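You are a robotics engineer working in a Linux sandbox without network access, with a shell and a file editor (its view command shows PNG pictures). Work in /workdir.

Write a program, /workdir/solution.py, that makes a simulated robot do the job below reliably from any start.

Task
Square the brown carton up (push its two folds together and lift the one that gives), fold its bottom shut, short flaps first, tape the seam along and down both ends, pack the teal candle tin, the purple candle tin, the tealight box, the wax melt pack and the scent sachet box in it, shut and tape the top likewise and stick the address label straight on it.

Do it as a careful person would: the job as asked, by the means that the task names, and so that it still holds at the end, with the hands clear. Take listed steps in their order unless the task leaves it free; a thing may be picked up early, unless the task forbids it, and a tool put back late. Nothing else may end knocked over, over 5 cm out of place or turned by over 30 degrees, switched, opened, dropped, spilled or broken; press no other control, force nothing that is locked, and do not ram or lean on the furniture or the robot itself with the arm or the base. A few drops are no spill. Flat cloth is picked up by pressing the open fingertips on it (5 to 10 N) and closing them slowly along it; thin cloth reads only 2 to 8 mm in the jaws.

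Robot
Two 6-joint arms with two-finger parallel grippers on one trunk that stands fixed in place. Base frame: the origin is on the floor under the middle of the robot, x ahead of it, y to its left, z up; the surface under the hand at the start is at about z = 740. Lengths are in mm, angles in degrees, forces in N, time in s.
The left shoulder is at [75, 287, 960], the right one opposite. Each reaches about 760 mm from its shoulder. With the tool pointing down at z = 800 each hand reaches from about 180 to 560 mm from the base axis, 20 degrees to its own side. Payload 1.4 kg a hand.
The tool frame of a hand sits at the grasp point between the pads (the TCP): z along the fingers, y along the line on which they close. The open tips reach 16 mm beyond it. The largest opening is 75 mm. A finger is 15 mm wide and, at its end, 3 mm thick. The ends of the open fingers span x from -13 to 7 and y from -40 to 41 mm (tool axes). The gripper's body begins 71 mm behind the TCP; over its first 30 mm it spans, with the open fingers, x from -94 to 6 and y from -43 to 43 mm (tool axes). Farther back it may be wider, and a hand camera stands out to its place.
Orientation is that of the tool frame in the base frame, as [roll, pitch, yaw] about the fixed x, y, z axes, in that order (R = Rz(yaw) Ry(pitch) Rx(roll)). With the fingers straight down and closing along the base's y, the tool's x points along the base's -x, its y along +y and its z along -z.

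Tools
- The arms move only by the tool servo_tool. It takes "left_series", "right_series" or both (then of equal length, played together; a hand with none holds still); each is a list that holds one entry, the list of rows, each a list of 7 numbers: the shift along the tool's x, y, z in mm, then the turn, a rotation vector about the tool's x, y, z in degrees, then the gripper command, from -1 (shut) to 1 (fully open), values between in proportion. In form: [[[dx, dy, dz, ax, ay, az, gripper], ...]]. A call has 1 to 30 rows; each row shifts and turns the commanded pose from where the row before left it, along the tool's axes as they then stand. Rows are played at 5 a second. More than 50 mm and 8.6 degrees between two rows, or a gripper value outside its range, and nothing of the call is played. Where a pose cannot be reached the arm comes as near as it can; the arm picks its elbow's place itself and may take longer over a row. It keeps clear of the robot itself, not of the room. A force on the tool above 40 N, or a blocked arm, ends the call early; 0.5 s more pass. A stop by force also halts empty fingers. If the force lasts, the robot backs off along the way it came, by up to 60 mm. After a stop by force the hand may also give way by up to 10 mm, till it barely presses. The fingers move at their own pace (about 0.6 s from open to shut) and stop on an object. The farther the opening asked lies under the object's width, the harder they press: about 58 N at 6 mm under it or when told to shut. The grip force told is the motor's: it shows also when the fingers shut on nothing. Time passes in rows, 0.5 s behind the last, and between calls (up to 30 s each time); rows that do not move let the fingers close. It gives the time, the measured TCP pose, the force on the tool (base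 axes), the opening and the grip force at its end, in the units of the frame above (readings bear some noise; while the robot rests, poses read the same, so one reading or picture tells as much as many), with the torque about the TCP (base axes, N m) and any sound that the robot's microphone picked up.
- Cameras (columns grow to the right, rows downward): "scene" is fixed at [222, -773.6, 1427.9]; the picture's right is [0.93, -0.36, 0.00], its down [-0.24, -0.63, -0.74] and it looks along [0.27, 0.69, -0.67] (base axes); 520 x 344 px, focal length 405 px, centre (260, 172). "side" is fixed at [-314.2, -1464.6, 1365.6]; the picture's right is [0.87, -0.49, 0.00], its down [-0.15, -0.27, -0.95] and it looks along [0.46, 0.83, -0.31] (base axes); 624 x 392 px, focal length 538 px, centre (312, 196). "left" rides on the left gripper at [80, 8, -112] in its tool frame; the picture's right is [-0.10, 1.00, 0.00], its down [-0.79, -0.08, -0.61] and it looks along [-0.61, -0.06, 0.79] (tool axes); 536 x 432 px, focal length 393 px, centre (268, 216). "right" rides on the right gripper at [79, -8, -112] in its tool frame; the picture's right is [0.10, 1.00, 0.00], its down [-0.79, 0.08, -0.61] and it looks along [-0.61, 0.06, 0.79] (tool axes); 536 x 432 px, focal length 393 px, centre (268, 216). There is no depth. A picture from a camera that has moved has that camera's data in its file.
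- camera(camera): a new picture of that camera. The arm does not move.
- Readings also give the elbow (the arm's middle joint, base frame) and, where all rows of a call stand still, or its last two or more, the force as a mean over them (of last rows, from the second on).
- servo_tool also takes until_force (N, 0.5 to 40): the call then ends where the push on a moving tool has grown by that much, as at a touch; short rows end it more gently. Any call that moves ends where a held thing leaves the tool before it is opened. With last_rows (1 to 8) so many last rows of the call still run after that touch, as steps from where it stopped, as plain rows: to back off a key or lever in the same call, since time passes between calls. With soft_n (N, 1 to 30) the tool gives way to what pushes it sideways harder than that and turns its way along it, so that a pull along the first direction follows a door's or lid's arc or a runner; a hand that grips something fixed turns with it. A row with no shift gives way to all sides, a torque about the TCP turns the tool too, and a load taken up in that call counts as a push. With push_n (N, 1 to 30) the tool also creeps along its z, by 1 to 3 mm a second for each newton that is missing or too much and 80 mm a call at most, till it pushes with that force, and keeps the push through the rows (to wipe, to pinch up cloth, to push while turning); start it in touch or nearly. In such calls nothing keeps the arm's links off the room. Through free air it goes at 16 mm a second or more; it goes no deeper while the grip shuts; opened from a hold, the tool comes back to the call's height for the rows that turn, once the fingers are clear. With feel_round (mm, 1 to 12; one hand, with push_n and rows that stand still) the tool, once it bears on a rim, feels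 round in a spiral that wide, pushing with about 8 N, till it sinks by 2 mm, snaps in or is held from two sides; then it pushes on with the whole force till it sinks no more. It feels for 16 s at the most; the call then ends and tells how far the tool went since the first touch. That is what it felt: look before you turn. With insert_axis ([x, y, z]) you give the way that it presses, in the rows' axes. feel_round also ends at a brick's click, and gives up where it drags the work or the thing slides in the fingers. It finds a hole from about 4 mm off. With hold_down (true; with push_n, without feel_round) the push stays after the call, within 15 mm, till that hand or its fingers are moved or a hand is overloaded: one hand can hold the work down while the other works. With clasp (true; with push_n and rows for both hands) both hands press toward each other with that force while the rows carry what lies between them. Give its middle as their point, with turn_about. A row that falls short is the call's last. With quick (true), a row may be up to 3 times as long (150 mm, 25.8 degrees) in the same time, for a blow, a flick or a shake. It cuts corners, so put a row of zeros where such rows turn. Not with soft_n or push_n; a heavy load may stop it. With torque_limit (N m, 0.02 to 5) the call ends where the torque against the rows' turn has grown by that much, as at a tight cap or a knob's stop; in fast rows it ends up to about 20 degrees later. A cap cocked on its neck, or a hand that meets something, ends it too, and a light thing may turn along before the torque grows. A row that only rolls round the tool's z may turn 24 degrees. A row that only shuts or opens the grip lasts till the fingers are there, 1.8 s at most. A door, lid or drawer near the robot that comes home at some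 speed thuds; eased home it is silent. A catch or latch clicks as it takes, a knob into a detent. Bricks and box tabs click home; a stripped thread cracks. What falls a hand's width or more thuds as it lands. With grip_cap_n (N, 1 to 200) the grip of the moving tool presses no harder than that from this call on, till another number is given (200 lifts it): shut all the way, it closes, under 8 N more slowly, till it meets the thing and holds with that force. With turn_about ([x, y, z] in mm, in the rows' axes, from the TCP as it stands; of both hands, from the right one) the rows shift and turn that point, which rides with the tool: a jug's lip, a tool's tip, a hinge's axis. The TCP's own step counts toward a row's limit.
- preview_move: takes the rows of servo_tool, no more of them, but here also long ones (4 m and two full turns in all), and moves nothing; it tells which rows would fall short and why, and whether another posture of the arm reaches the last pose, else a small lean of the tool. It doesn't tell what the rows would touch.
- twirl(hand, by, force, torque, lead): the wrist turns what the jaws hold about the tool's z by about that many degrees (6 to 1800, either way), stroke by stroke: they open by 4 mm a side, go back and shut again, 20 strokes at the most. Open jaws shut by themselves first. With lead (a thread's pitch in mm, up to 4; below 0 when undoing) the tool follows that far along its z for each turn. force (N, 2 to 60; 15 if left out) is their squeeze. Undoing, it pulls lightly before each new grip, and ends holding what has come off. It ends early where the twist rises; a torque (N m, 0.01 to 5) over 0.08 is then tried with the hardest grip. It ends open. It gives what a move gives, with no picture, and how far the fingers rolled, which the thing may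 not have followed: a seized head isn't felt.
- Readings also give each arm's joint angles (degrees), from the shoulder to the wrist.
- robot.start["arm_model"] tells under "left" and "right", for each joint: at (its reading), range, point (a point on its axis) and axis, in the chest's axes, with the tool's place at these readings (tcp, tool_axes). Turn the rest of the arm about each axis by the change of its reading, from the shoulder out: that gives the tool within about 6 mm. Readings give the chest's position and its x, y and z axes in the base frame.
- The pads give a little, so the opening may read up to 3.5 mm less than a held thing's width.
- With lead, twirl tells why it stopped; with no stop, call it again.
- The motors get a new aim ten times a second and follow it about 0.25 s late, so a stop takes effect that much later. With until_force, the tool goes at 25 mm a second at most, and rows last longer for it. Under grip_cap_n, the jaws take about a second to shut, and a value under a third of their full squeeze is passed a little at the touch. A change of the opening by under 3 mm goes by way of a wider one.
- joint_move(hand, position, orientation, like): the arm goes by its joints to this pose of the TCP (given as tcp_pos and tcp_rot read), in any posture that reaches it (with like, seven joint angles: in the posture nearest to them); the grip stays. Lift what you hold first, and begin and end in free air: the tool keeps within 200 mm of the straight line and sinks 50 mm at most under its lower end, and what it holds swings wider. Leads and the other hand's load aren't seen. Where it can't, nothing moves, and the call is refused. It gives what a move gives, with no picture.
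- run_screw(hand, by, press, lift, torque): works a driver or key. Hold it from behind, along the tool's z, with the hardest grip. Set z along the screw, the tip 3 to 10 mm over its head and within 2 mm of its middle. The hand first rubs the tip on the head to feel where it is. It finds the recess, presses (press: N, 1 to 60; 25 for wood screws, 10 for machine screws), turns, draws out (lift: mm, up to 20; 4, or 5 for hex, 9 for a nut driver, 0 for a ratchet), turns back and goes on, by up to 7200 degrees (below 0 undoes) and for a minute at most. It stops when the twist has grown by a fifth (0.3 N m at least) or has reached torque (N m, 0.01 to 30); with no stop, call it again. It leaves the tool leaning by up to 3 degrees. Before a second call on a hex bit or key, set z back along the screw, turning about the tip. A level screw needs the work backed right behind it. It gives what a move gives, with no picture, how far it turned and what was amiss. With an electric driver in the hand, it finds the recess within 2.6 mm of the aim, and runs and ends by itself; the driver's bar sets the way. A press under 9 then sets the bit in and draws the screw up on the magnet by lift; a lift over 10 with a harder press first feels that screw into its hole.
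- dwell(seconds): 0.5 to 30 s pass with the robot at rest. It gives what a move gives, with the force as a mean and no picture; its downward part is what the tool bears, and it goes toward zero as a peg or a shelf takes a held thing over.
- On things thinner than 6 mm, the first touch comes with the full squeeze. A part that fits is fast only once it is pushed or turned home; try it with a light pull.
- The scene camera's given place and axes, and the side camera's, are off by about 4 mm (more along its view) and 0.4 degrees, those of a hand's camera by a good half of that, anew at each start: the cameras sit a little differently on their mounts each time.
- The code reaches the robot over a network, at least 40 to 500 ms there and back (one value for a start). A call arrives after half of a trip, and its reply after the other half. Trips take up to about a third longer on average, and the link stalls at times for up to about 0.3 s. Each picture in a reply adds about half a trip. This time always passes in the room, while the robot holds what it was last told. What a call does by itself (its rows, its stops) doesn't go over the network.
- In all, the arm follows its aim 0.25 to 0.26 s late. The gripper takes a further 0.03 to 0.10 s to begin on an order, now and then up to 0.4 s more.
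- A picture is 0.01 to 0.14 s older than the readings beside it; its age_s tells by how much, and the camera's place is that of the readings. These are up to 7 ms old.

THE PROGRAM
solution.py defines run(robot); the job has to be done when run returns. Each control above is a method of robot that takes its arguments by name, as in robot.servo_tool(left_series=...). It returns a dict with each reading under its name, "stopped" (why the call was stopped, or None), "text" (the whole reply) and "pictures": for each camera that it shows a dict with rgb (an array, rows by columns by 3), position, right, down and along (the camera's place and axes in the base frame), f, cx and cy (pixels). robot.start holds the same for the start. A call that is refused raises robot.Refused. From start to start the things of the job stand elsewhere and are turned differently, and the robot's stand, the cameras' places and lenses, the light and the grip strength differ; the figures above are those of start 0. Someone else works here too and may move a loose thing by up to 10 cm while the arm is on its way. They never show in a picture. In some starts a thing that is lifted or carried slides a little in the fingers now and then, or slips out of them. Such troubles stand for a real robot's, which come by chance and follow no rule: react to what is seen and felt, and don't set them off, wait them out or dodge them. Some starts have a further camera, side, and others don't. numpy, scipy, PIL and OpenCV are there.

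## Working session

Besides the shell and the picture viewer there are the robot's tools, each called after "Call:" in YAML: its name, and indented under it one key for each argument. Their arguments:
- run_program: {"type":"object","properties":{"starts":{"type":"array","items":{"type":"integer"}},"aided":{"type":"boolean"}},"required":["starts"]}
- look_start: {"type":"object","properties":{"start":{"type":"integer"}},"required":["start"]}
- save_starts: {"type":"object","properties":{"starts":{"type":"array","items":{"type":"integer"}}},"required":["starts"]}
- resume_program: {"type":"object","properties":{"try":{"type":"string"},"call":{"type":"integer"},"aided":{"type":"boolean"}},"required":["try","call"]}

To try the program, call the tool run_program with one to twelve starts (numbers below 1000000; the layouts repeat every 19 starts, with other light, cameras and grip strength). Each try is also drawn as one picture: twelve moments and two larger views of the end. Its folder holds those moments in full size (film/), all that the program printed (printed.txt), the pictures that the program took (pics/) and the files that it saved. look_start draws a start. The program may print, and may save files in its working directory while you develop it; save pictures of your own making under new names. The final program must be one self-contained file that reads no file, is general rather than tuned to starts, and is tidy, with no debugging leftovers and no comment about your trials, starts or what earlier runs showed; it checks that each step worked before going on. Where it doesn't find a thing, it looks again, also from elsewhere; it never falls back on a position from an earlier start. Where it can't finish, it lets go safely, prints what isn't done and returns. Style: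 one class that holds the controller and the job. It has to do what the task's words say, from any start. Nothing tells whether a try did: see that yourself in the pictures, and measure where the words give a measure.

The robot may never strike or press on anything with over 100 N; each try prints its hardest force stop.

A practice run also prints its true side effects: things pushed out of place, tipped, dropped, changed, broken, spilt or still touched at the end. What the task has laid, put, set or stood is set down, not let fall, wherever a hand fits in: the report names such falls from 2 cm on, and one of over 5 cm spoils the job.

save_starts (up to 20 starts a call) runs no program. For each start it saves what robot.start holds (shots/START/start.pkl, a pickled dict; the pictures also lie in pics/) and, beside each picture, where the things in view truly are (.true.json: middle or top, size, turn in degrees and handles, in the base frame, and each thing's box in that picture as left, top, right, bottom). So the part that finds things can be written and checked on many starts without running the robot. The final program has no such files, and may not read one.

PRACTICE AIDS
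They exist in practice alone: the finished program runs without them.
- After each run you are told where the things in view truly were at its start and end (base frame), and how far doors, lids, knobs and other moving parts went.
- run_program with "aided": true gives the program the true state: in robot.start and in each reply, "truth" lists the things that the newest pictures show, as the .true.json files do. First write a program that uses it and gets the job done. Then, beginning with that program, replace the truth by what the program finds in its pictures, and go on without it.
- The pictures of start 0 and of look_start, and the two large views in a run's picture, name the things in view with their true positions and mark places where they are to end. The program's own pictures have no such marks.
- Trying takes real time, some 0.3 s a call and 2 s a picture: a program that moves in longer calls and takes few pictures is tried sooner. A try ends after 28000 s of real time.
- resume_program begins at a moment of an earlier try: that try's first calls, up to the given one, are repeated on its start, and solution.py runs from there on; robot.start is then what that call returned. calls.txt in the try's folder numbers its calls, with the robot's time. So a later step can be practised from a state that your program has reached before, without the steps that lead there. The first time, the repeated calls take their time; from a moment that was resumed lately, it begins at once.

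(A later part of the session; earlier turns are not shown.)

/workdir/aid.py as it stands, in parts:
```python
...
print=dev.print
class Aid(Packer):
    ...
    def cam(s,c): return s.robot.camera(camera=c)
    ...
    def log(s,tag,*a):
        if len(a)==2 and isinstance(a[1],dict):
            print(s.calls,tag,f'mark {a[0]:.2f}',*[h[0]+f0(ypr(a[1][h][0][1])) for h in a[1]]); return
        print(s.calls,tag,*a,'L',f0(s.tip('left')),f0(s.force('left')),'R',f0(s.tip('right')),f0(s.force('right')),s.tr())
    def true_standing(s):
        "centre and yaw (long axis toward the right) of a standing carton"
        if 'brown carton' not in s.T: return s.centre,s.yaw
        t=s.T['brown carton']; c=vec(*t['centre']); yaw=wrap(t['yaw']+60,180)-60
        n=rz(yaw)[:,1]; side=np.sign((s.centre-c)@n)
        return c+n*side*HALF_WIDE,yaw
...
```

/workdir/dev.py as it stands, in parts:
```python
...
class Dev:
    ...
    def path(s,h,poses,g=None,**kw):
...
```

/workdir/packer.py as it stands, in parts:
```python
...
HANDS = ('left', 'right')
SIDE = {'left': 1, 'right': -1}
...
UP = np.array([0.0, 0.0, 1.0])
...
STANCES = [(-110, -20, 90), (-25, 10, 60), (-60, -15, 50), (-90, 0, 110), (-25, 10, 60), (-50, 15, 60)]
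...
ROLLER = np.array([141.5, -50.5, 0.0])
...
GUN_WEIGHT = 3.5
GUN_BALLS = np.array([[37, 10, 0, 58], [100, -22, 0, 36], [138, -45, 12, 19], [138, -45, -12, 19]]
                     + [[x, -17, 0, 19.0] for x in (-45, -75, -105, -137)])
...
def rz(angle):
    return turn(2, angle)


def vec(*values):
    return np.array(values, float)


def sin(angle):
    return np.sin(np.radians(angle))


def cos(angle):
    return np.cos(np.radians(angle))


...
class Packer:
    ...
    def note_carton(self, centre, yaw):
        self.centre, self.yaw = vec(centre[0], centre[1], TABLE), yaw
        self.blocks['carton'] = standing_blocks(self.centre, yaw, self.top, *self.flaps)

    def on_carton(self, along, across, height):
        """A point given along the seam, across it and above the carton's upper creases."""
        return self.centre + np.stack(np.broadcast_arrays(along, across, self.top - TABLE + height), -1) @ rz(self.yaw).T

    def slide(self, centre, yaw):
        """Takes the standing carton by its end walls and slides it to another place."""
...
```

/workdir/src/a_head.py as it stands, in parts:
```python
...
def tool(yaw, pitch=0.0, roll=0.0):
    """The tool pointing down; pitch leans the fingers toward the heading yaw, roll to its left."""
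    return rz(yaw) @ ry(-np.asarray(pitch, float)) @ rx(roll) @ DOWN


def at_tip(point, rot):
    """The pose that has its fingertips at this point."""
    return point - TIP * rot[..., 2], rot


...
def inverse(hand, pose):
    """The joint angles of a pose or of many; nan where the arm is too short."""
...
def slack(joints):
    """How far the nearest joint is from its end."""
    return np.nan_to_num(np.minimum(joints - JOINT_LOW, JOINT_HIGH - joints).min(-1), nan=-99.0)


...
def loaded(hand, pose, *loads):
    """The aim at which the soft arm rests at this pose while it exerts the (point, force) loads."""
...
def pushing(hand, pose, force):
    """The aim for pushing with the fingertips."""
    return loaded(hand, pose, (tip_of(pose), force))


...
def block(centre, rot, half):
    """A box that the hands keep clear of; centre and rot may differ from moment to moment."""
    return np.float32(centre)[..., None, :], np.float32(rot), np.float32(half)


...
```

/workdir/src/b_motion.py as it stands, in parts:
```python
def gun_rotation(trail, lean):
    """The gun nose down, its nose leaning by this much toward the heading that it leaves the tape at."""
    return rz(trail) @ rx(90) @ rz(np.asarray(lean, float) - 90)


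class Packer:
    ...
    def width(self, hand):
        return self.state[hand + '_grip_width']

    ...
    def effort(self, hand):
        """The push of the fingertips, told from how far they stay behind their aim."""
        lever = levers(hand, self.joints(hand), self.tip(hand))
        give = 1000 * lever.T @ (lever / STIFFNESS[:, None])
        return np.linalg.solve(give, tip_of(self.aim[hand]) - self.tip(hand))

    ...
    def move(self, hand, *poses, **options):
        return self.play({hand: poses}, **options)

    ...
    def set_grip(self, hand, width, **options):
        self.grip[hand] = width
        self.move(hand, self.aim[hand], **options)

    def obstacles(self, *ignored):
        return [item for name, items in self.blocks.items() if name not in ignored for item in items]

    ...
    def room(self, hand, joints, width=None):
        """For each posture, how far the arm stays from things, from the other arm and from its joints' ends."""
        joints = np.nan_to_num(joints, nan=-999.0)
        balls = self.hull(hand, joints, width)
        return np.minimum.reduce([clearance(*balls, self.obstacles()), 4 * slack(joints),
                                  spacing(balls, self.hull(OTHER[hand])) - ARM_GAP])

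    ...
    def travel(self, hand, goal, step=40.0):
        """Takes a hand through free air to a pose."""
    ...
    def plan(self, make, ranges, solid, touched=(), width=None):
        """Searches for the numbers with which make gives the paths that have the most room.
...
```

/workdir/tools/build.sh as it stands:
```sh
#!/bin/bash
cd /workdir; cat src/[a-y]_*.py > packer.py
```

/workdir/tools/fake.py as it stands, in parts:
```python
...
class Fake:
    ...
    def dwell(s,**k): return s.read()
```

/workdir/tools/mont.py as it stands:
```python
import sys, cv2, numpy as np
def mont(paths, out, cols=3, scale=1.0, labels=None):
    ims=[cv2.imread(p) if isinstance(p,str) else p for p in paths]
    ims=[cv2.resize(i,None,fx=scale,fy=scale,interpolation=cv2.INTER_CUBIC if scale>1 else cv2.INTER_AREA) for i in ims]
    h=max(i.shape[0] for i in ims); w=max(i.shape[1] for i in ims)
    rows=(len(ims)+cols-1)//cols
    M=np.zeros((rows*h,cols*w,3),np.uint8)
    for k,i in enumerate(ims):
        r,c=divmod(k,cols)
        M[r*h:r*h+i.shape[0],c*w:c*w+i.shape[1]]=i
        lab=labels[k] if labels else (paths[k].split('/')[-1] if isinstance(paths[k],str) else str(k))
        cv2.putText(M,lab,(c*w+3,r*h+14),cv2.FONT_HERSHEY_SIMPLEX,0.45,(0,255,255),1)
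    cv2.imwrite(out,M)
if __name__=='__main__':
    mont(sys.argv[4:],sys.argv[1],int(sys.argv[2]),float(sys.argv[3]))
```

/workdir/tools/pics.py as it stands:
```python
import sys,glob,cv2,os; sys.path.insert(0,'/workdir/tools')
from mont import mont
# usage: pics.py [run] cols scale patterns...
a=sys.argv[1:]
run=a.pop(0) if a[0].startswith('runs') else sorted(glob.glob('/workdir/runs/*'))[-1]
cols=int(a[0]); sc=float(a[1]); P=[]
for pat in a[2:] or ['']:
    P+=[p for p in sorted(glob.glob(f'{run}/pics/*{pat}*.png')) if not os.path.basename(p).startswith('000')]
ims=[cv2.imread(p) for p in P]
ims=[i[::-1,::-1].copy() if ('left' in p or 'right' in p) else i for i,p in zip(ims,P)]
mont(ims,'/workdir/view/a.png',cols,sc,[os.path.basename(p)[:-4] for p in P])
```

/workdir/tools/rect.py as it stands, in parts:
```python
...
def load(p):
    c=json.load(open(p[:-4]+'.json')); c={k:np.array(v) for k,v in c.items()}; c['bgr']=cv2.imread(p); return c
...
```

View /workdir/runs/031_start9/film.png

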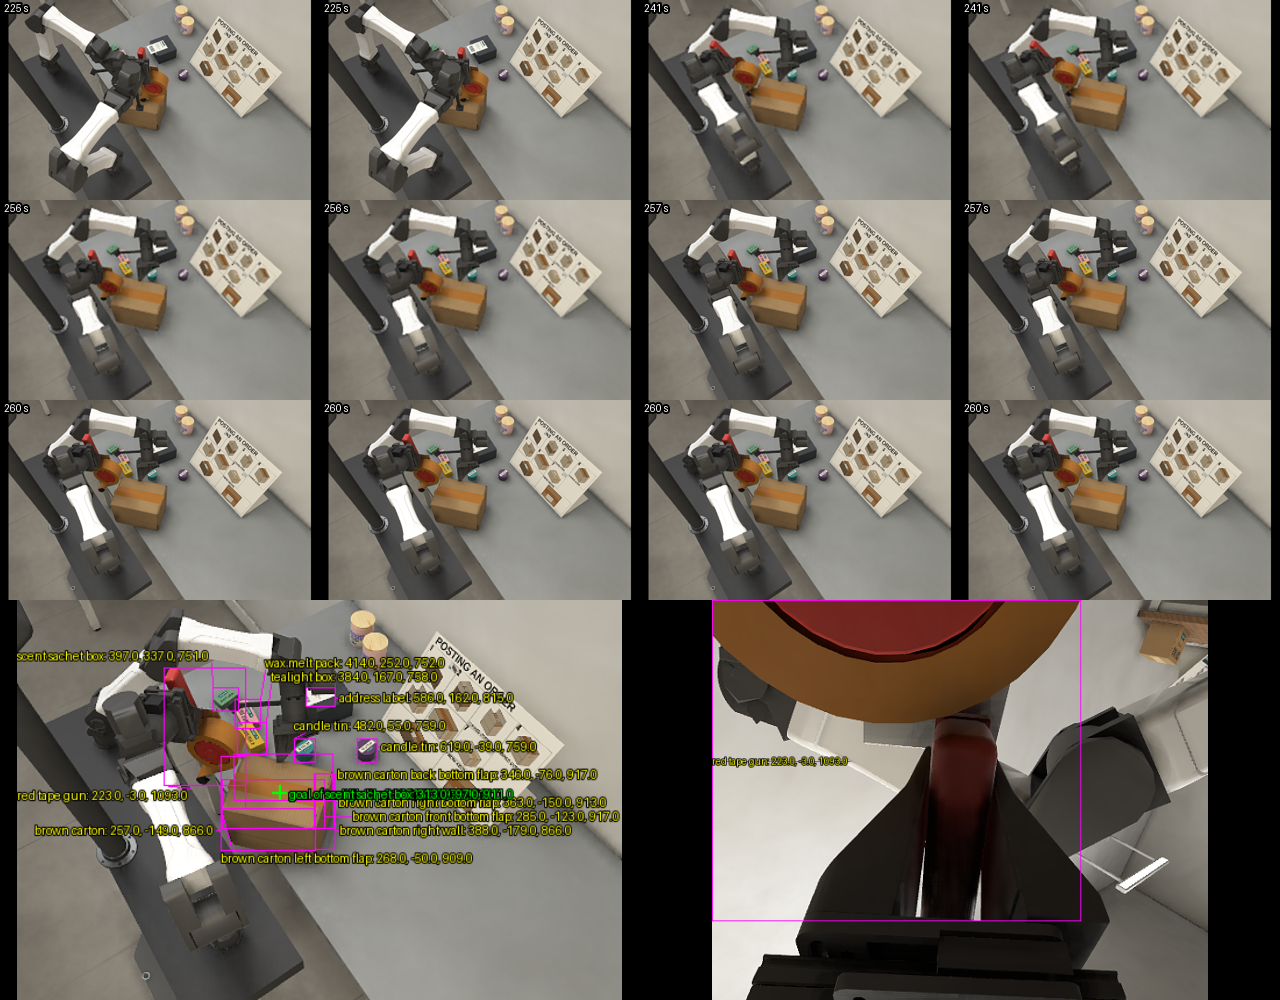

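```bash
cd /workdir && tools/build.sh && cat > solution.py <<'E'
import sys; sys.path.insert(0,'/workdir')
from aid import *
@main
def run(robot):
    r=robot.dwell(seconds=0.5); robot.start.update(r)
    p=Aid(robot); p.top=917; p.flaps=(90,52); p.note_carton(vec(315,-94,740),-48)
    p.blocks['poster']=[block((680,-350,900),np.eye(3),(60,200,160))]
    p.blocks['goods']=[block((482,55,759),np.eye(3),(27,27,19)),block((619,-39,759),np.eye(3),(27,27,19)),block((384,167,759),np.eye(3),(27,45,19))]
    p.slide(vec(400,-140,740),-62); p.cam('scene'); p.log('slid'); p.note_carton(*p.true_standing()); print(p.centre,p.yaw)
    g=dict(centre=(484,-563,769),yaw=27)
    G=rz(g['yaw']); P=lambda *v:vec(*g['centre'])+G@vec(*v); R=G@tool(180,-15)
    p.grip['right']=52; p.travel('right',(P(-42,-17,80),R)); p.move('right',(P(-42,-17,0),R),step=20); p.set_grip('right',0); p.move('right',(P(-42,-17,100),R),step=15); p.log('gun',p.width('right'))
    T=tool(180,-15); p.held['right']=np.c_[(GUN_BALLS[:,:3]-(-42,-17,0))@T,GUN_BALLS[:,3]]
    R=tool(p.yaw,30); p.grip['left']=75
    H=lambda z,F=0:pushing('left',at_tip(p.on_carton(-55,0,z),R),-UP*F)
    p.travel('left',H(70)); p.cam('left'); p.move('left',H(20),step=10); p.set_grip('left',50); p.move('left',H(3,6),H(3,16),step=5); p.log('down')
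    p.flaps=(90,90); p.note_carton(p.centre,p.yaw)
    def gun(u,z,lean,F=(0,0,0),v=0):
        G=gun_rotation(p.yaw,lean); c=p.on_carton(u,v,z)
        return loaded('right',(c+G@(vec(-42,-17,0)-ROLLER),G@T),(c+G@(vec(15,-5,0)-ROLLER),UP*GUN_WEIGHT),(c,rz(p.yaw)@vec(*F)))
    p.travel('right',gun(150,-50,0)); p.cam('left'); p.log('before')
    p.move('right',gun(120,-55,0),gun(120,-55,0,(-5,0,0)),step=8); p.log('wall')
    p.move('right',gun(120,-20,0,(-5,0,1)),gun(120,0,0,(-5,0,1)),step=8); p.log('up')
    p.move('right',gun(117,10,3,(-4,0,-2)),gun(107,14,6,(-2,0,-5)),gun(50,14,10,(-2,0,-5)),step=8); p.log('top'); p.cam('left')
    U=vec(50,0,-60,-107,-119,-119,-119,-119); Z=vec(14,14,14,14,0,-30,-58,-58); L=vec(10,20,45,65,70,70,70,25)
    def make(u,*st):
        G=gun_rotation(p.yaw,L); c=p.on_carton(U,0,Z)
        pos,rot=at_tip(p.on_carton(u+0*U,58,3),tool(*st))
        return {'left':(pos,rot),'right':((c+G@(vec(-42,-17,0)-ROLLER))[None]+0*pos,(G@T)[None]+0*rot)}
    paths,mark,x=p.plan(make,[(-70,0,70)]+STANCES[:3],p.obstacles('carton'),p.blocks['carton'],0)
    p.move('left',H(3),at_tip(p.on_carton(-60,0,25),R),at_tip(p.on_carton(-85,0,45),R),step=10)
    h=paths['left'][0]; p.grip['left']=0; p.travel('left',(h[0]+UP*30,h[1])); p.move('left',h,pushing('left',h,-UP*14),step=8)
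    p.move('right',gun(0,14,20,(-2,0,-5)),gun(-60,14,45,(-2,0,-5)),gun(-107,14,65,(-2,0,-4)),step=8); p.log('top'); p.cam('side')
    p.move('right',gun(-117,10,70,(1,0,-3)),gun(-120,0,70,(3,0,-2)),gun(-120,-20,70,(4,0,-2)),step=8); p.log('corner')
    for z in (-40,-60): p.move('right',gun(-120,z,70,(4,0,-2)),step=8); p.log('down',z,p.effort('right').round())
    p.cam('side')
    for l in range(65,20,-5):
        p.move('right',gun(-120,-60,l,(4,0,-2)),step=8); p.log('lean',l)
        if 'snap' in p.state.get('heard',''): break
    p.cam('side')
    p.move('right',gun(-150,-60,l),step=8); p.log('away')
    p.move('right',gun(-150,30,30),step=8); p.log('away'); p.cam('side'); p.cam('scene')
E
cat tools/fake.py | head -60; cat /tmp/t.py
```

```text
"a kinematic stand-in for the robot, to check plans without the simulator"
import sys,pickle; sys.path.insert(0,'/workdir')
from packer import *
class Fake:
    class Refused(Exception): pass
    def __init__(s,start=9,poses=None):
        s.start=pickle.load(open(f'/workdir/shots/{start}/start.pkl','rb')); s.s=dict(s.start); s.rows=0
        s.p={h:(vec(*s.s[h+'_tcp_pos']),Rotation.from_euler('xyz',s.s[h+'_tcp_rot'],degrees=True).as_matrix()) for h in HANDS}
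        if poses: s.p=poses; s.start=s.read()
    def read(s):
        for h in HANDS:
            s.s[h+'_tcp_pos']=s.p[h][0]; s.s[h+'_tcp_rot']=Rotation.from_matrix(s.p[h][1]).as_euler('xyz',degrees=True); s.s[h+'_joint angles']=np.insert(inverse(h,s.p[h]),2,0)
        return dict(s.s)
    def servo_tool(s,**kw):
        for h in HANDS:
            for r in kw.get(h+'_series',[[]])[0]:
                assert np.linalg.norm(r[:3])<=50 and np.linalg.norm(r[3:6])<=8.6
                p,R=s.p[h]; s.p[h]=(p+R@r[:3],R@Rotation.from_rotvec(r[3:6],degrees=True).as_matrix()); s.s[h+'_grip_width']=(r[6]+1)*37.5; s.rows+=1
                if slack(inverse(h,s.p[h]))<0: print('fake: out of range',h,inverse(h,s.p[h]).round())
        return s.read()
    def camera(s,camera): return {}
    def dwell(s,**k): return s.read()
import sys,os,time; sys.path.insert(0,'/workdir/tools'); os.chdir('/tmp'); open('log.txt','w')
from fake import *
import solution
t=time.time(); solution.run(Fake(9,{'left':(vec(400,120,1000),tool(0,10)),'right':(vec(400,-330,1000),tool(0,10))})); print(time.time()-t); print(open('log.txt').read())
```

Call:
resume_program:
  try: "028_start9"
  call: 125
  aided: true

```text
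start 9: the program ran to its end; ended at 278 s after 42 calls; force stops 0; side effects: pk carton back bottom is still touched; pk gun is still touched; picture: runs/032_start9/film.png
truly, at the start (base frame, mm): brown carton middle [330.0, -148.0, 742.0], turned -85.0 degrees; candle tin middle [482.0, 55.0, 759.0], turned 5.0 degrees; brown carton inside top [286.0, -152.0, 818.0], turned -85.0 degrees; candle tin middle [619.0, -39.0, 759.0], turned 9.0 degrees; tealight box middle [387.0, 107.0, 758.0], turned 85.0 degrees; wax melt pack middle [412.0, 224.0, 752.0], turned 83.0 degrees; scent sachet box middle [397.0, 337.0, 751.0], turned -169.0 degrees; address label middle [586.0, 162.0, 815.0], turned -98.0 degrees; brown carton left bottom flap middle [243.0, -126.0, 748.0], turned to 0.0 degrees (shut 90.0, open 0.0); brown carton left wall middle [327.0, -118.0, 748.0], turned to 2.0 degrees (shut 90.0, open 0.0); brown carton front bottom flap middle [242.0, -156.0, 742.0], turned to 0.0 degrees (shut 90.0, open 0.0); brown carton left top flap middle [412.0, -110.0, 748.0], turned to 0.0 degrees (shut 90.0, open 0.0); brown carton front top flap middle [419.0, -139.0, 742.0], turned to 0.0 degrees (shut 90.0, open 0.0); label feeder middle [619.0, 157.0, 777.0], turned -98.0 degrees; brown carton back bottom flap middle [256.0, -306.0, 751.0], turned to 0.0 degrees (shut 90.0, open 0.0); brown carton back wall middle [344.0, -297.0, 751.0], turned to 178.0 degrees (shut 90.0, open 0.0)
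truly, at the end (base frame, mm): brown carton middle [333.0, -175.0, 867.0], turned -59.0 degrees; brown carton inside top [399.0, -136.0, 911.0], turned -59.0 degrees; candle tin middle [619.0, -39.0, 759.0], turned 9.0 degrees; wax melt pack middle [414.0, 252.0, 752.0], turned 82.0 degrees; scent sachet box middle [397.0, 337.0, 751.0], turned -169.0 degrees; address label middle [586.0, 162.0, 815.0], turned -98.0 degrees; red tape gun middle [289.0, 1.0, 1052.0], turned -73.0 degrees; brown carton back bottom flap middle [436.0, -121.0, 917.0], turned to 90.3 degrees (shut 90.0, open 0.0); brown carton left bottom flap middle [364.0, -80.0, 909.0], turned to 96.9 degrees (shut 90.0, open 0.0); brown carton back wall middle [468.0, -102.0, 866.0], turned to 92.6 degrees (shut 90.0, open 0.0); brown carton left wall middle [346.0, -46.0, 866.0], turned to 87.4 degrees (shut 90.0, open 0.0); brown carton front bottom flap middle [366.0, -155.0, 917.0], turned to 90.4 degrees (shut 90.0, open 0.0); brown carton right bottom flap middle [437.0, -197.0, 913.0], turned to 90.5 degrees (shut 90.0, open 0.0); brown carton right wall middle [455.0, -230.0, 867.0], turned to 87.4 degrees (shut 90.0, open 0.0); brown carton front top flap middle [334.0, -175.0, 778.0], turned to 1.0 degrees (shut 90.0, open 0.0); brown carton right top flap middle [455.0, -230.0, 782.0], turned to -0.0 degrees (shut 90.0, open 0.0)
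truly, parts that move: brown carton left bottom flap turns from 90 (shut) to 0 (open) degrees: 0 at the start, 0 to 97.1 on the way, 96.9 at the end; brown carton left wall turns from 90 (shut) to 0 (open) degrees: 2 at the start, 2 to 87.4 on the way, 87.4 at the end; brown carton front bottom flap turns from 90 (shut) to 0 (open) degrees: 0 at the start, 0 to 90.5 on the way, 90.4 at the end; brown carton left top flap turns from 90 (shut) to 0 (open) degrees: 0 at the start, 0 to 0 on the way, 0 at the end; brown carton front top flap turns from 90 (shut) to 0 (open) degrees: 0 at the start, 0 to 1.5 on the way, 1 at the end; brown carton back bottom flap turns from 90 (shut) to 0 (open) degrees: 0 at the start, 0 to 90.4 on the way, 90.3 at the end; brown carton back wall turns from 90 (shut) to 0 (open) degrees: 178 at the start, 92.6 to 178 on the way, 92.6 at the end; brown carton right bottom flap turns from 90 (shut) to 0 (open) degrees: 92.4 at the start, 89.5 to 92.4 on the way, 90.5 at the end
```

```bash
cd /workdir && cat runs/032_start9/log.txt && python tools/pics.py 3 1 side left scene
```

```text
0 plan slide 0.97 [ 33.   5. -31.  17.  16.  40.] 0.2s
4 slid L (335 -13 910) (0 -1 -1) R (465 -265 910) (-1 1 -0) C(328 -171 866)y-61t90 G(484 -563 769)t0 fbf=52 ftf=1 kbf=53 kw=93 lbf=97 rbf=92 rtf=-0 rw=87
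[ 395.1 -133.8  740. ] -61.0
8 gun 21.7 L (336 -13 911) (0 0 -1) R (450 -597 845) (0 -0 -6) C(328 -171 866)y-61t90 G(478 -565 856)t3 fbf=52 ftf=1 kbf=53 kw=93 lbf=97 rbf=92 rtf=-0 rw=87
13 down L (371 -84 921) (-2 2 21) R (450 -598 845) (1 -2 -4) C(327 -173 866)y-61t90 G(478 -565 857)t3 fbf=90 ftf=1 kbf=90 kw=93 lbf=97 rbf=92 rtf=-0 rw=87
16 before L (370 -84 921) (-2 3 22) R (495 -288 1040) (2 -1 -3) C(327 -173 866)y-61t90 G(482 -310 1000)t87 fbf=90 ftf=1 kbf=90 kw=93 lbf=97 lw=87 rbf=92 rtf=-0 rw=87
17 wall L (370 -84 921) (-1 2 22) R (484 -264 1039) (2 -6 -2) C(327 -173 866)y-61t90 G(473 -292 1001)t88 fbf=90 ftf=1 kbf=90 kw=93 lbf=97 lw=87 rbf=92 rtf=-0 rw=87
  sound 18 rip
18 up L (370 -84 921) (-2 2 21) R (485 -263 1095) (2 -6 -6) C(327 -173 866)y-61t90 G(475 -291 1055)t89 fbf=90 ftf=1 kbf=90 kw=93 lbf=97 lw=87 rbf=92 rtf=-0 rw=87
  sound 19 rip, rip, rip
19 top L (371 -84 921) (-1 2 22) R (431 -166 1113) (2 0 2) C(327 -173 866)y-61t90 G(423 -195 1077)t89 fbf=90 ftf=1 kbf=90 kw=93 lbf=97 lw=87 rbf=92 rtf=-0 rw=87
20 plan run 0.91 [-47. -32.  37. -60.] 0.4s
  sound 24 rip, rip, rip, rip, rip
  sound 25 rip
25 top L (424 -63 922) (1 -1 16) R (283 103 1035) (0 -4 -6) C(327 -173 866)y-61t90 G(286 56 1025)t91 fbf=90 ftf=1 kbf=90 kw=93 lbf=97 lw=87 rbf=91 rtf=-0 rw=87
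27 corner L (424 -63 922) (-2 0 15) R (276 110 992) (-1 0 -2) C(327 -173 866)y-61t90 G(275 63 991)t91 fbf=90 ftf=1 kbf=90 kw=93 lbf=97 lw=87 rbf=91 rtf=-0 rw=87
28 down -40 [ 1. -2. -1.] L (424 -63 922) (-2 1 16) R (275 110 973) (-1 -0 -5) C(327 -173 866)y-61t90 G(275 63 972)t90 fbf=90 ftf=1 kbf=90 kw=93 lbf=97 lw=87 rbf=91 rtf=-0 rw=87
29 down -60 [ 2. -2. -0.] L (424 -63 922) (-1 3 16) R (275 110 952) (-0 2 -3) C(327 -173 866)y-61t90 G(274 63 951)t90 fbf=90 ftf=1 kbf=90 kw=93 lbf=97 lw=87 rbf=91 rtf=-0 rw=87
31 lean 65 L (424 -63 922) (-2 1 16) R (279 103 964) (-1 5 -6) C(327 -173 866)y-61t90 G(278 56 959)t90 fbf=90 ftf=1 kbf=90 kw=93 lbf=97 lw=87 rbf=91 rtf=-0 rw=87
32 lean 60 L (424 -63 922) (-1 1 15) R (283 95 977) (-1 5 -5) C(327 -173 866)y-61t90 G(282 49 969)t90 fbf=90 ftf=1 kbf=90 kw=93 lbf=97 lw=87 rbf=91 rtf=-0 rw=87
33 lean 55 L (424 -63 922) (-1 1 16) R (289 85 988) (-1 3 -6) C(327 -173 866)y-61t90 G(288 40 977)t90 fbf=90 ftf=1 kbf=90 kw=93 lbf=97 lw=87 rbf=91 rtf=-0 rw=87
34 lean 50 L (424 -63 922) (-1 0 15) R (295 75 999) (-1 6 -5) C(327 -173 866)y-61t90 G(293 31 985)t90 fbf=90 ftf=1 kbf=90 kw=93 lbf=97 lw=87 rbf=91 rtf=-0 rw=87
35 lean 45 L (424 -63 922) (-1 0 15) R (301 64 1009) (-1 6 -4) C(327 -173 866)y-61t90 G(299 22 991)t90 fbf=90 ftf=1 kbf=90 kw=93 lbf=97 lw=87 rbf=91 rtf=-0 rw=87
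  sound 36 snap
36 lean 40 L (424 -63 922) (-1 0 15) R (308 53 1017) (-2 3 -4) C(327 -173 866)y-61t90 G(305 12 995)t90 fbf=90 ftf=1 kbf=90 kw=93 lbf=97 lw=87 rbf=91 rtf=-0 rw=87
38 away L (424 -63 922) (-2 1 15) R (292 83 1018) (-1 -3 -5) C(327 -173 866)y-61t90 G(292 40 996)t90 fbf=90 ftf=1 kbf=90 kw=93 lbf=97 lw=87 rbf=91 rtf=-0 rw=87
39 away L (426 -62 922) (-2 -0 12) R (294 43 1073) (-4 -6 -23) C(333 -175 867)y-59t90 G(289 1 1052)t77 fbf=90 ftf=1 kbf=90 kw=93 lbf=97 lw=87 rbf=91 rtf=-0 rw=87
```

View /workdir/view/a.png

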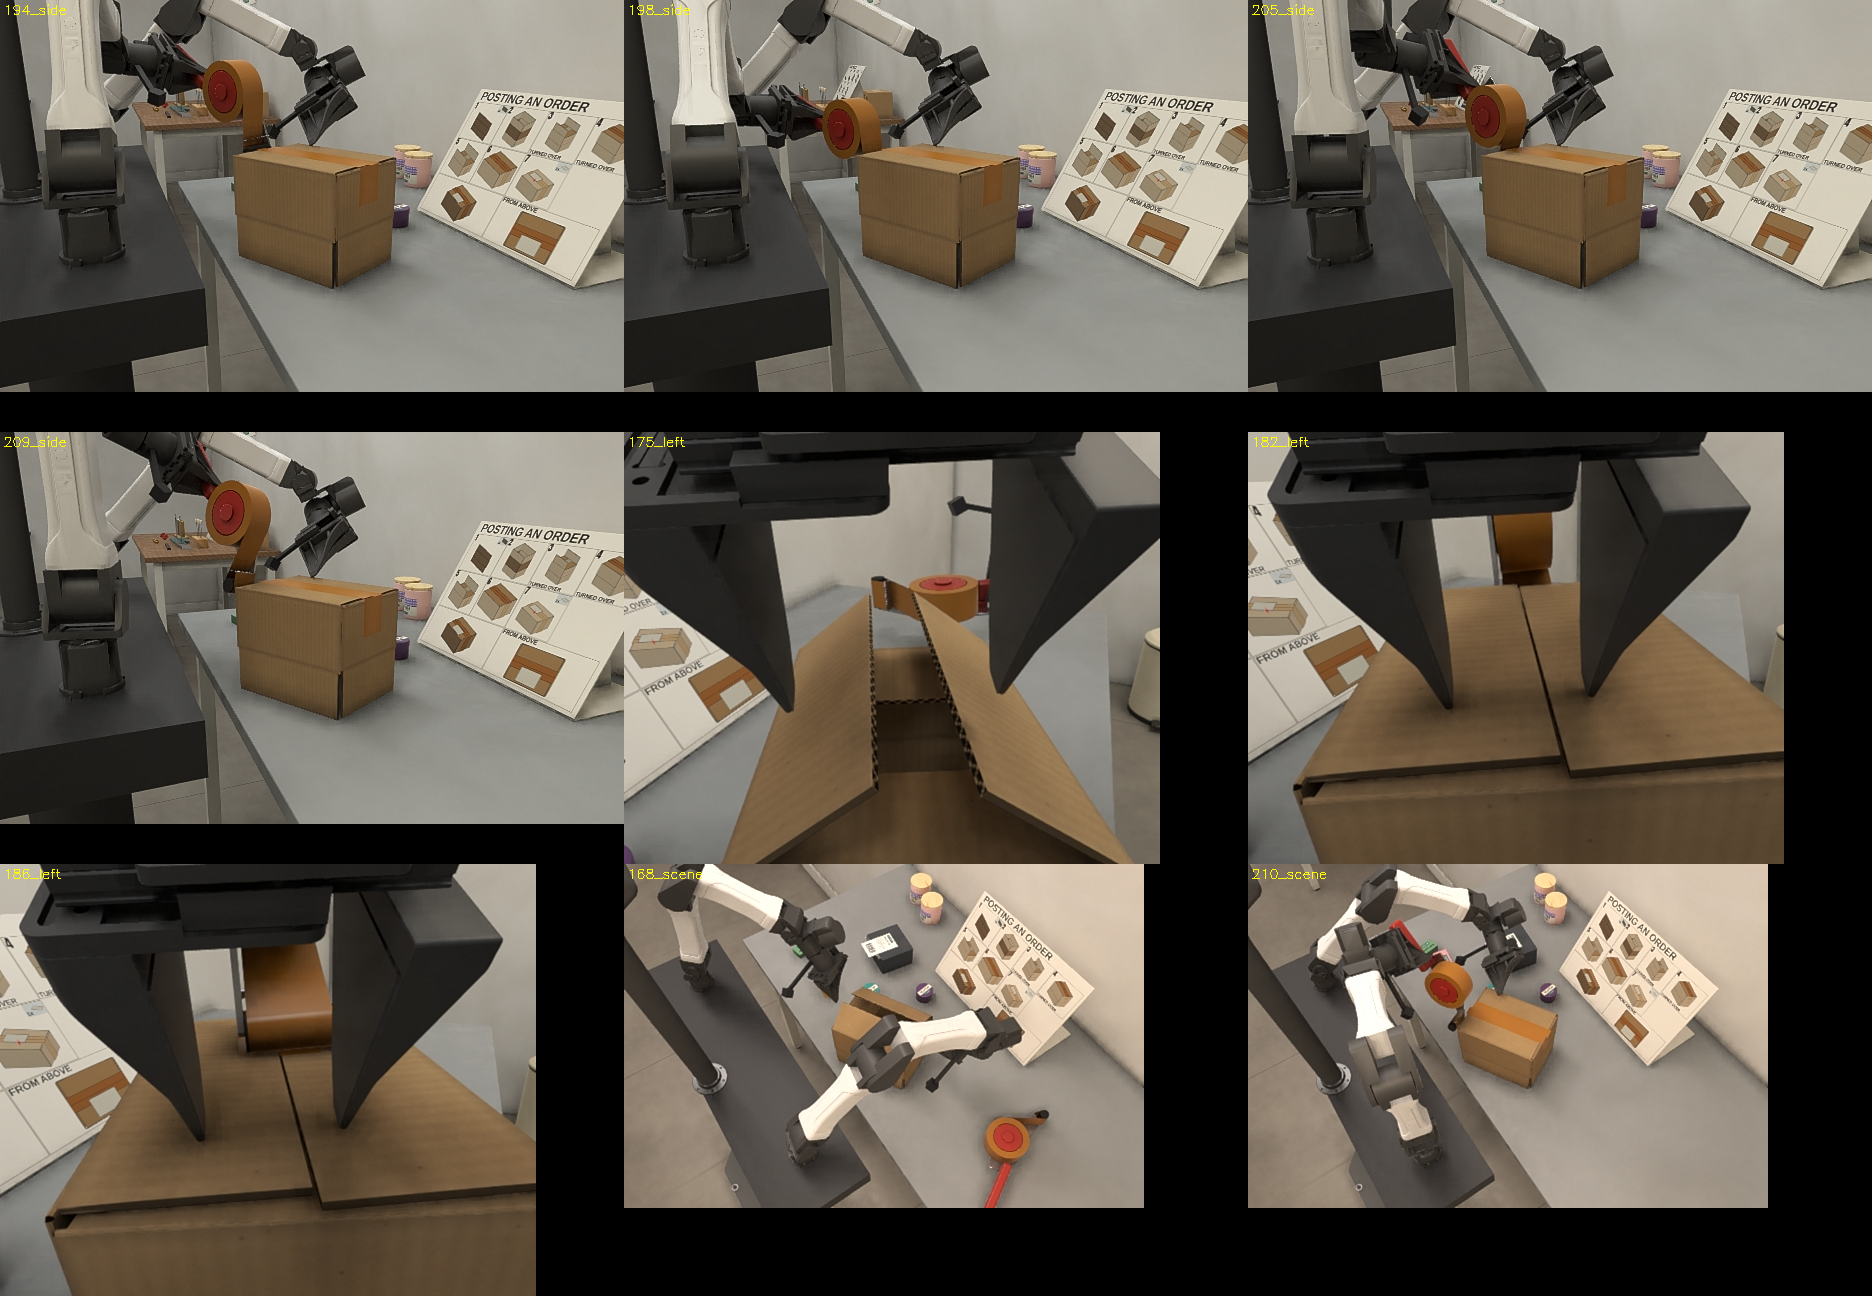

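```bash
cd /workdir && python - <<'E'
import sys; sys.path.insert(0,'tools')
from mont import mont
import pickle,numpy as np
mont([f'shots/{i}/pics/000_scene.png' for i in range(19)],'view/a.png',5,0.7,[str(i) for i in range(19)])
for i in range(19):
    s=pickle.load(open(f'shots/{i}/start.pkl','rb')); p=s['pictures']['scene']
    print(i,np.round(p['position']),np.round(p['along'],2),round(p['f']),p['rgb'].shape[:2],'| hand f',round(s['pictures']['left']['f']),s['pictures']['left']['rgb'].shape[:2],np.round(s['left_tcp_pos']),np.round(s['right_tcp_pos']))
E
```

```text
0 [ 222. -774. 1428.] [ 0.27  0.69 -0.67] 405 (344, 520) | hand f 393 (432, 536) [ 259.   85. 1014.] [ 337. -206.  987.]
1 [   5. -747. 1589.] [ 0.38  0.62 -0.69] 410 (344, 520) | hand f 393 (432, 536) [270. 452. 981.] [ 300. -145.  983.]
2 [  84. -831. 1491.] [ 0.31  0.65 -0.69] 437 (344, 520) | hand f 393 (432, 536) [295. 406. 953.] [ 342. -311.  995.]
3 [  213. -1146.  1671.] [ 0.12  0.74 -0.67] 473 (344, 520) | hand f 393 (432, 536) [ 257.   92. 1001.] [ 293. -160.  983.]
4 [ 133. -752. 1444.] [ 0.39  0.66 -0.65] 424 (344, 520) | hand f 393 (432, 536) [263. 463. 979.] [ 313. -119.  956.]
5 [  80.  447. 1656.] [ 0.3  -0.57 -0.77] 437 (344, 520) | hand f 393 (432, 536) [291. 415. 954.] [ 331. -215.  956.]
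6 [ 128. -752. 1466.] [ 0.31  0.67 -0.68] 428 (344, 520) | hand f 393 (432, 536) [378. 252. 956.] [319. -98. 982.]
7 [  50.  341. 1715.] [ 0.46 -0.46 -0.76] 473 (344, 520) | hand f 393 (432, 536) [286. 421. 980.] [ 339. -254.  956.]
8 [ 281. -818. 1463.] [ 0.23  0.74 -0.63] 393 (344, 520) | hand f 393 (432, 536) [316. 536. 956.] [ 314. -113.  956.]
9 [  32. -676. 1960.] [ 0.28  0.42 -0.86] 473 (344, 520) | hand f 393 (432, 536) [357. 168. 956.] [ 255.  -96. 1013.]
10 [  -47. -1195.  1926.] [ 0.35  0.7  -0.62] 473 (344, 520) | hand f 393 (432, 536) [323. 224. 956.] [268. -53. 956.]
11 [-230. -645. 1928.] [ 0.47  0.45 -0.76] 473 (344, 520) | hand f 393 (432, 536) [ 246.  479. 1024.] [ 318. -101.  956.]
12 [ 156.  618. 1673.] [ 0.19 -0.53 -0.83] 344 (344, 520) | hand f 393 (432, 536) [ 231.  493. 1009.] [267. -63. 992.]
13 [  63. -821. 1443.] [ 0.38  0.67 -0.64] 400 (344, 520) | hand f 393 (432, 536) [342. 506. 955.] [ 288. -169. 1001.]
14 [ -11.  355. 1768.] [ 0.33 -0.52 -0.78] 425 (344, 520) | hand f 393 (432, 536) [310. 364. 953.] [ 284. -275.  999.]
15 [-269.  689. 2265.] [ 0.38 -0.48 -0.79] 473 (344, 520) | hand f 393 (432, 536) [319.  93. 956.] [ 369. -241.  956.]
16 [ 339.  538. 1727.] [ 0.11 -0.59 -0.8 ] 447 (344, 520) | hand f 393 (432, 536) [359. 476. 954.] [ 330. -216.  956.]
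17 [  244. -1111.  1778.] [ 0.24  0.68 -0.69] 473 (344, 520) | hand f 393 (432, 536) [291. 410. 983.] [ 360. -217.  956.]
18 [ 217. -729. 1515.] [ 0.24  0.62 -0.75] 400 (344, 520) | hand f 393 (432, 536) [ 306.  134. 1007.] [ 310. -127.  956.]
```

View /workdir/view/a.png

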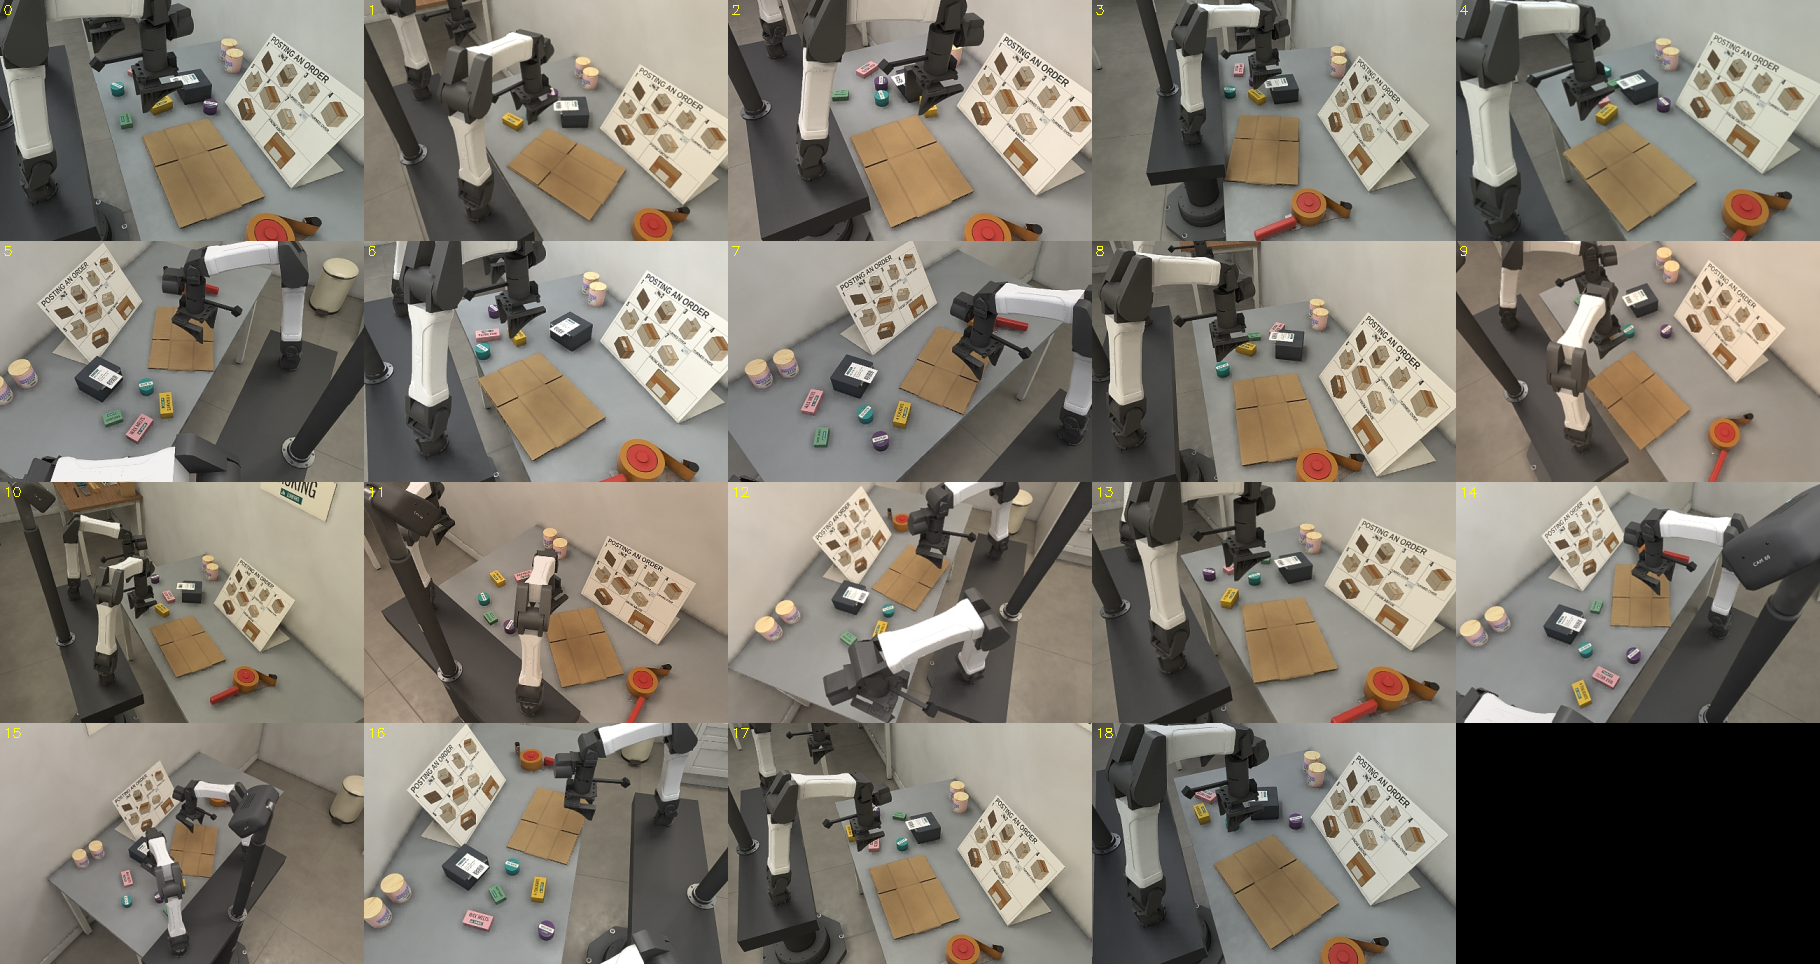

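```bash
cd /workdir && cat > solution.py <<'E'
import sys; sys.path.insert(0,'/workdir')
from aid import *
@main
def run(robot):
    p=Aid(robot); rng=np.random.default_rng(3); out=[]
    p.blocks['all']=[block((500,0,780),np.eye(3),(400,800,50)),block((800,-300,900),np.eye(3),(230,400,200))]
    def snap(c):
        r=p.cam(c); out.append((c,r['pictures'][c],r['truth'],{k:v for k,v in p.state.items() if k not in('pictures','truth','text')}))
    park={h:(vec(200,SIDE[h]*560,950),tool(SIDE[h]*60,0)) for h in HANDS}
    for h in HANDS: p.travel(h,park[h])
    snap('scene')
    G=np.array([t['centre'] for t in out[0][2] if any(k in t['name'] for k in('tin','box','wax'))]); mid=G.mean(0)
    for h in HANDS:
        n=0
        for k in range(3000):
            tgt=mid+vec(*rng.normal(0,40,2),0)
            R=tool(rng.uniform(-100,100),rng.uniform(-10,45),rng.uniform(-35,35))
            pos=tgt-R@(vec(80,0,-112)+rng.uniform(300,450)*vec(-sin(28),0,cos(28)))
            q=inverse(h,(pos,R))
            if slack(q)<6 or p.room(h,q)<25: continue
            try: p.travel(h,(pos,R))
            except Failed: continue
            snap(h); n+=1
            if n>=16: break
        p.travel(h,park[h])
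    for y,yaw in ((-450,-30),(-560,-40),(-500,-70)):
        p.travel('right',(vec(330,y,1000),tool(yaw,10))); snap('right')
    pickle.dump(out,open('data.pkl','wb'))
E
```

```text
(no output)
```

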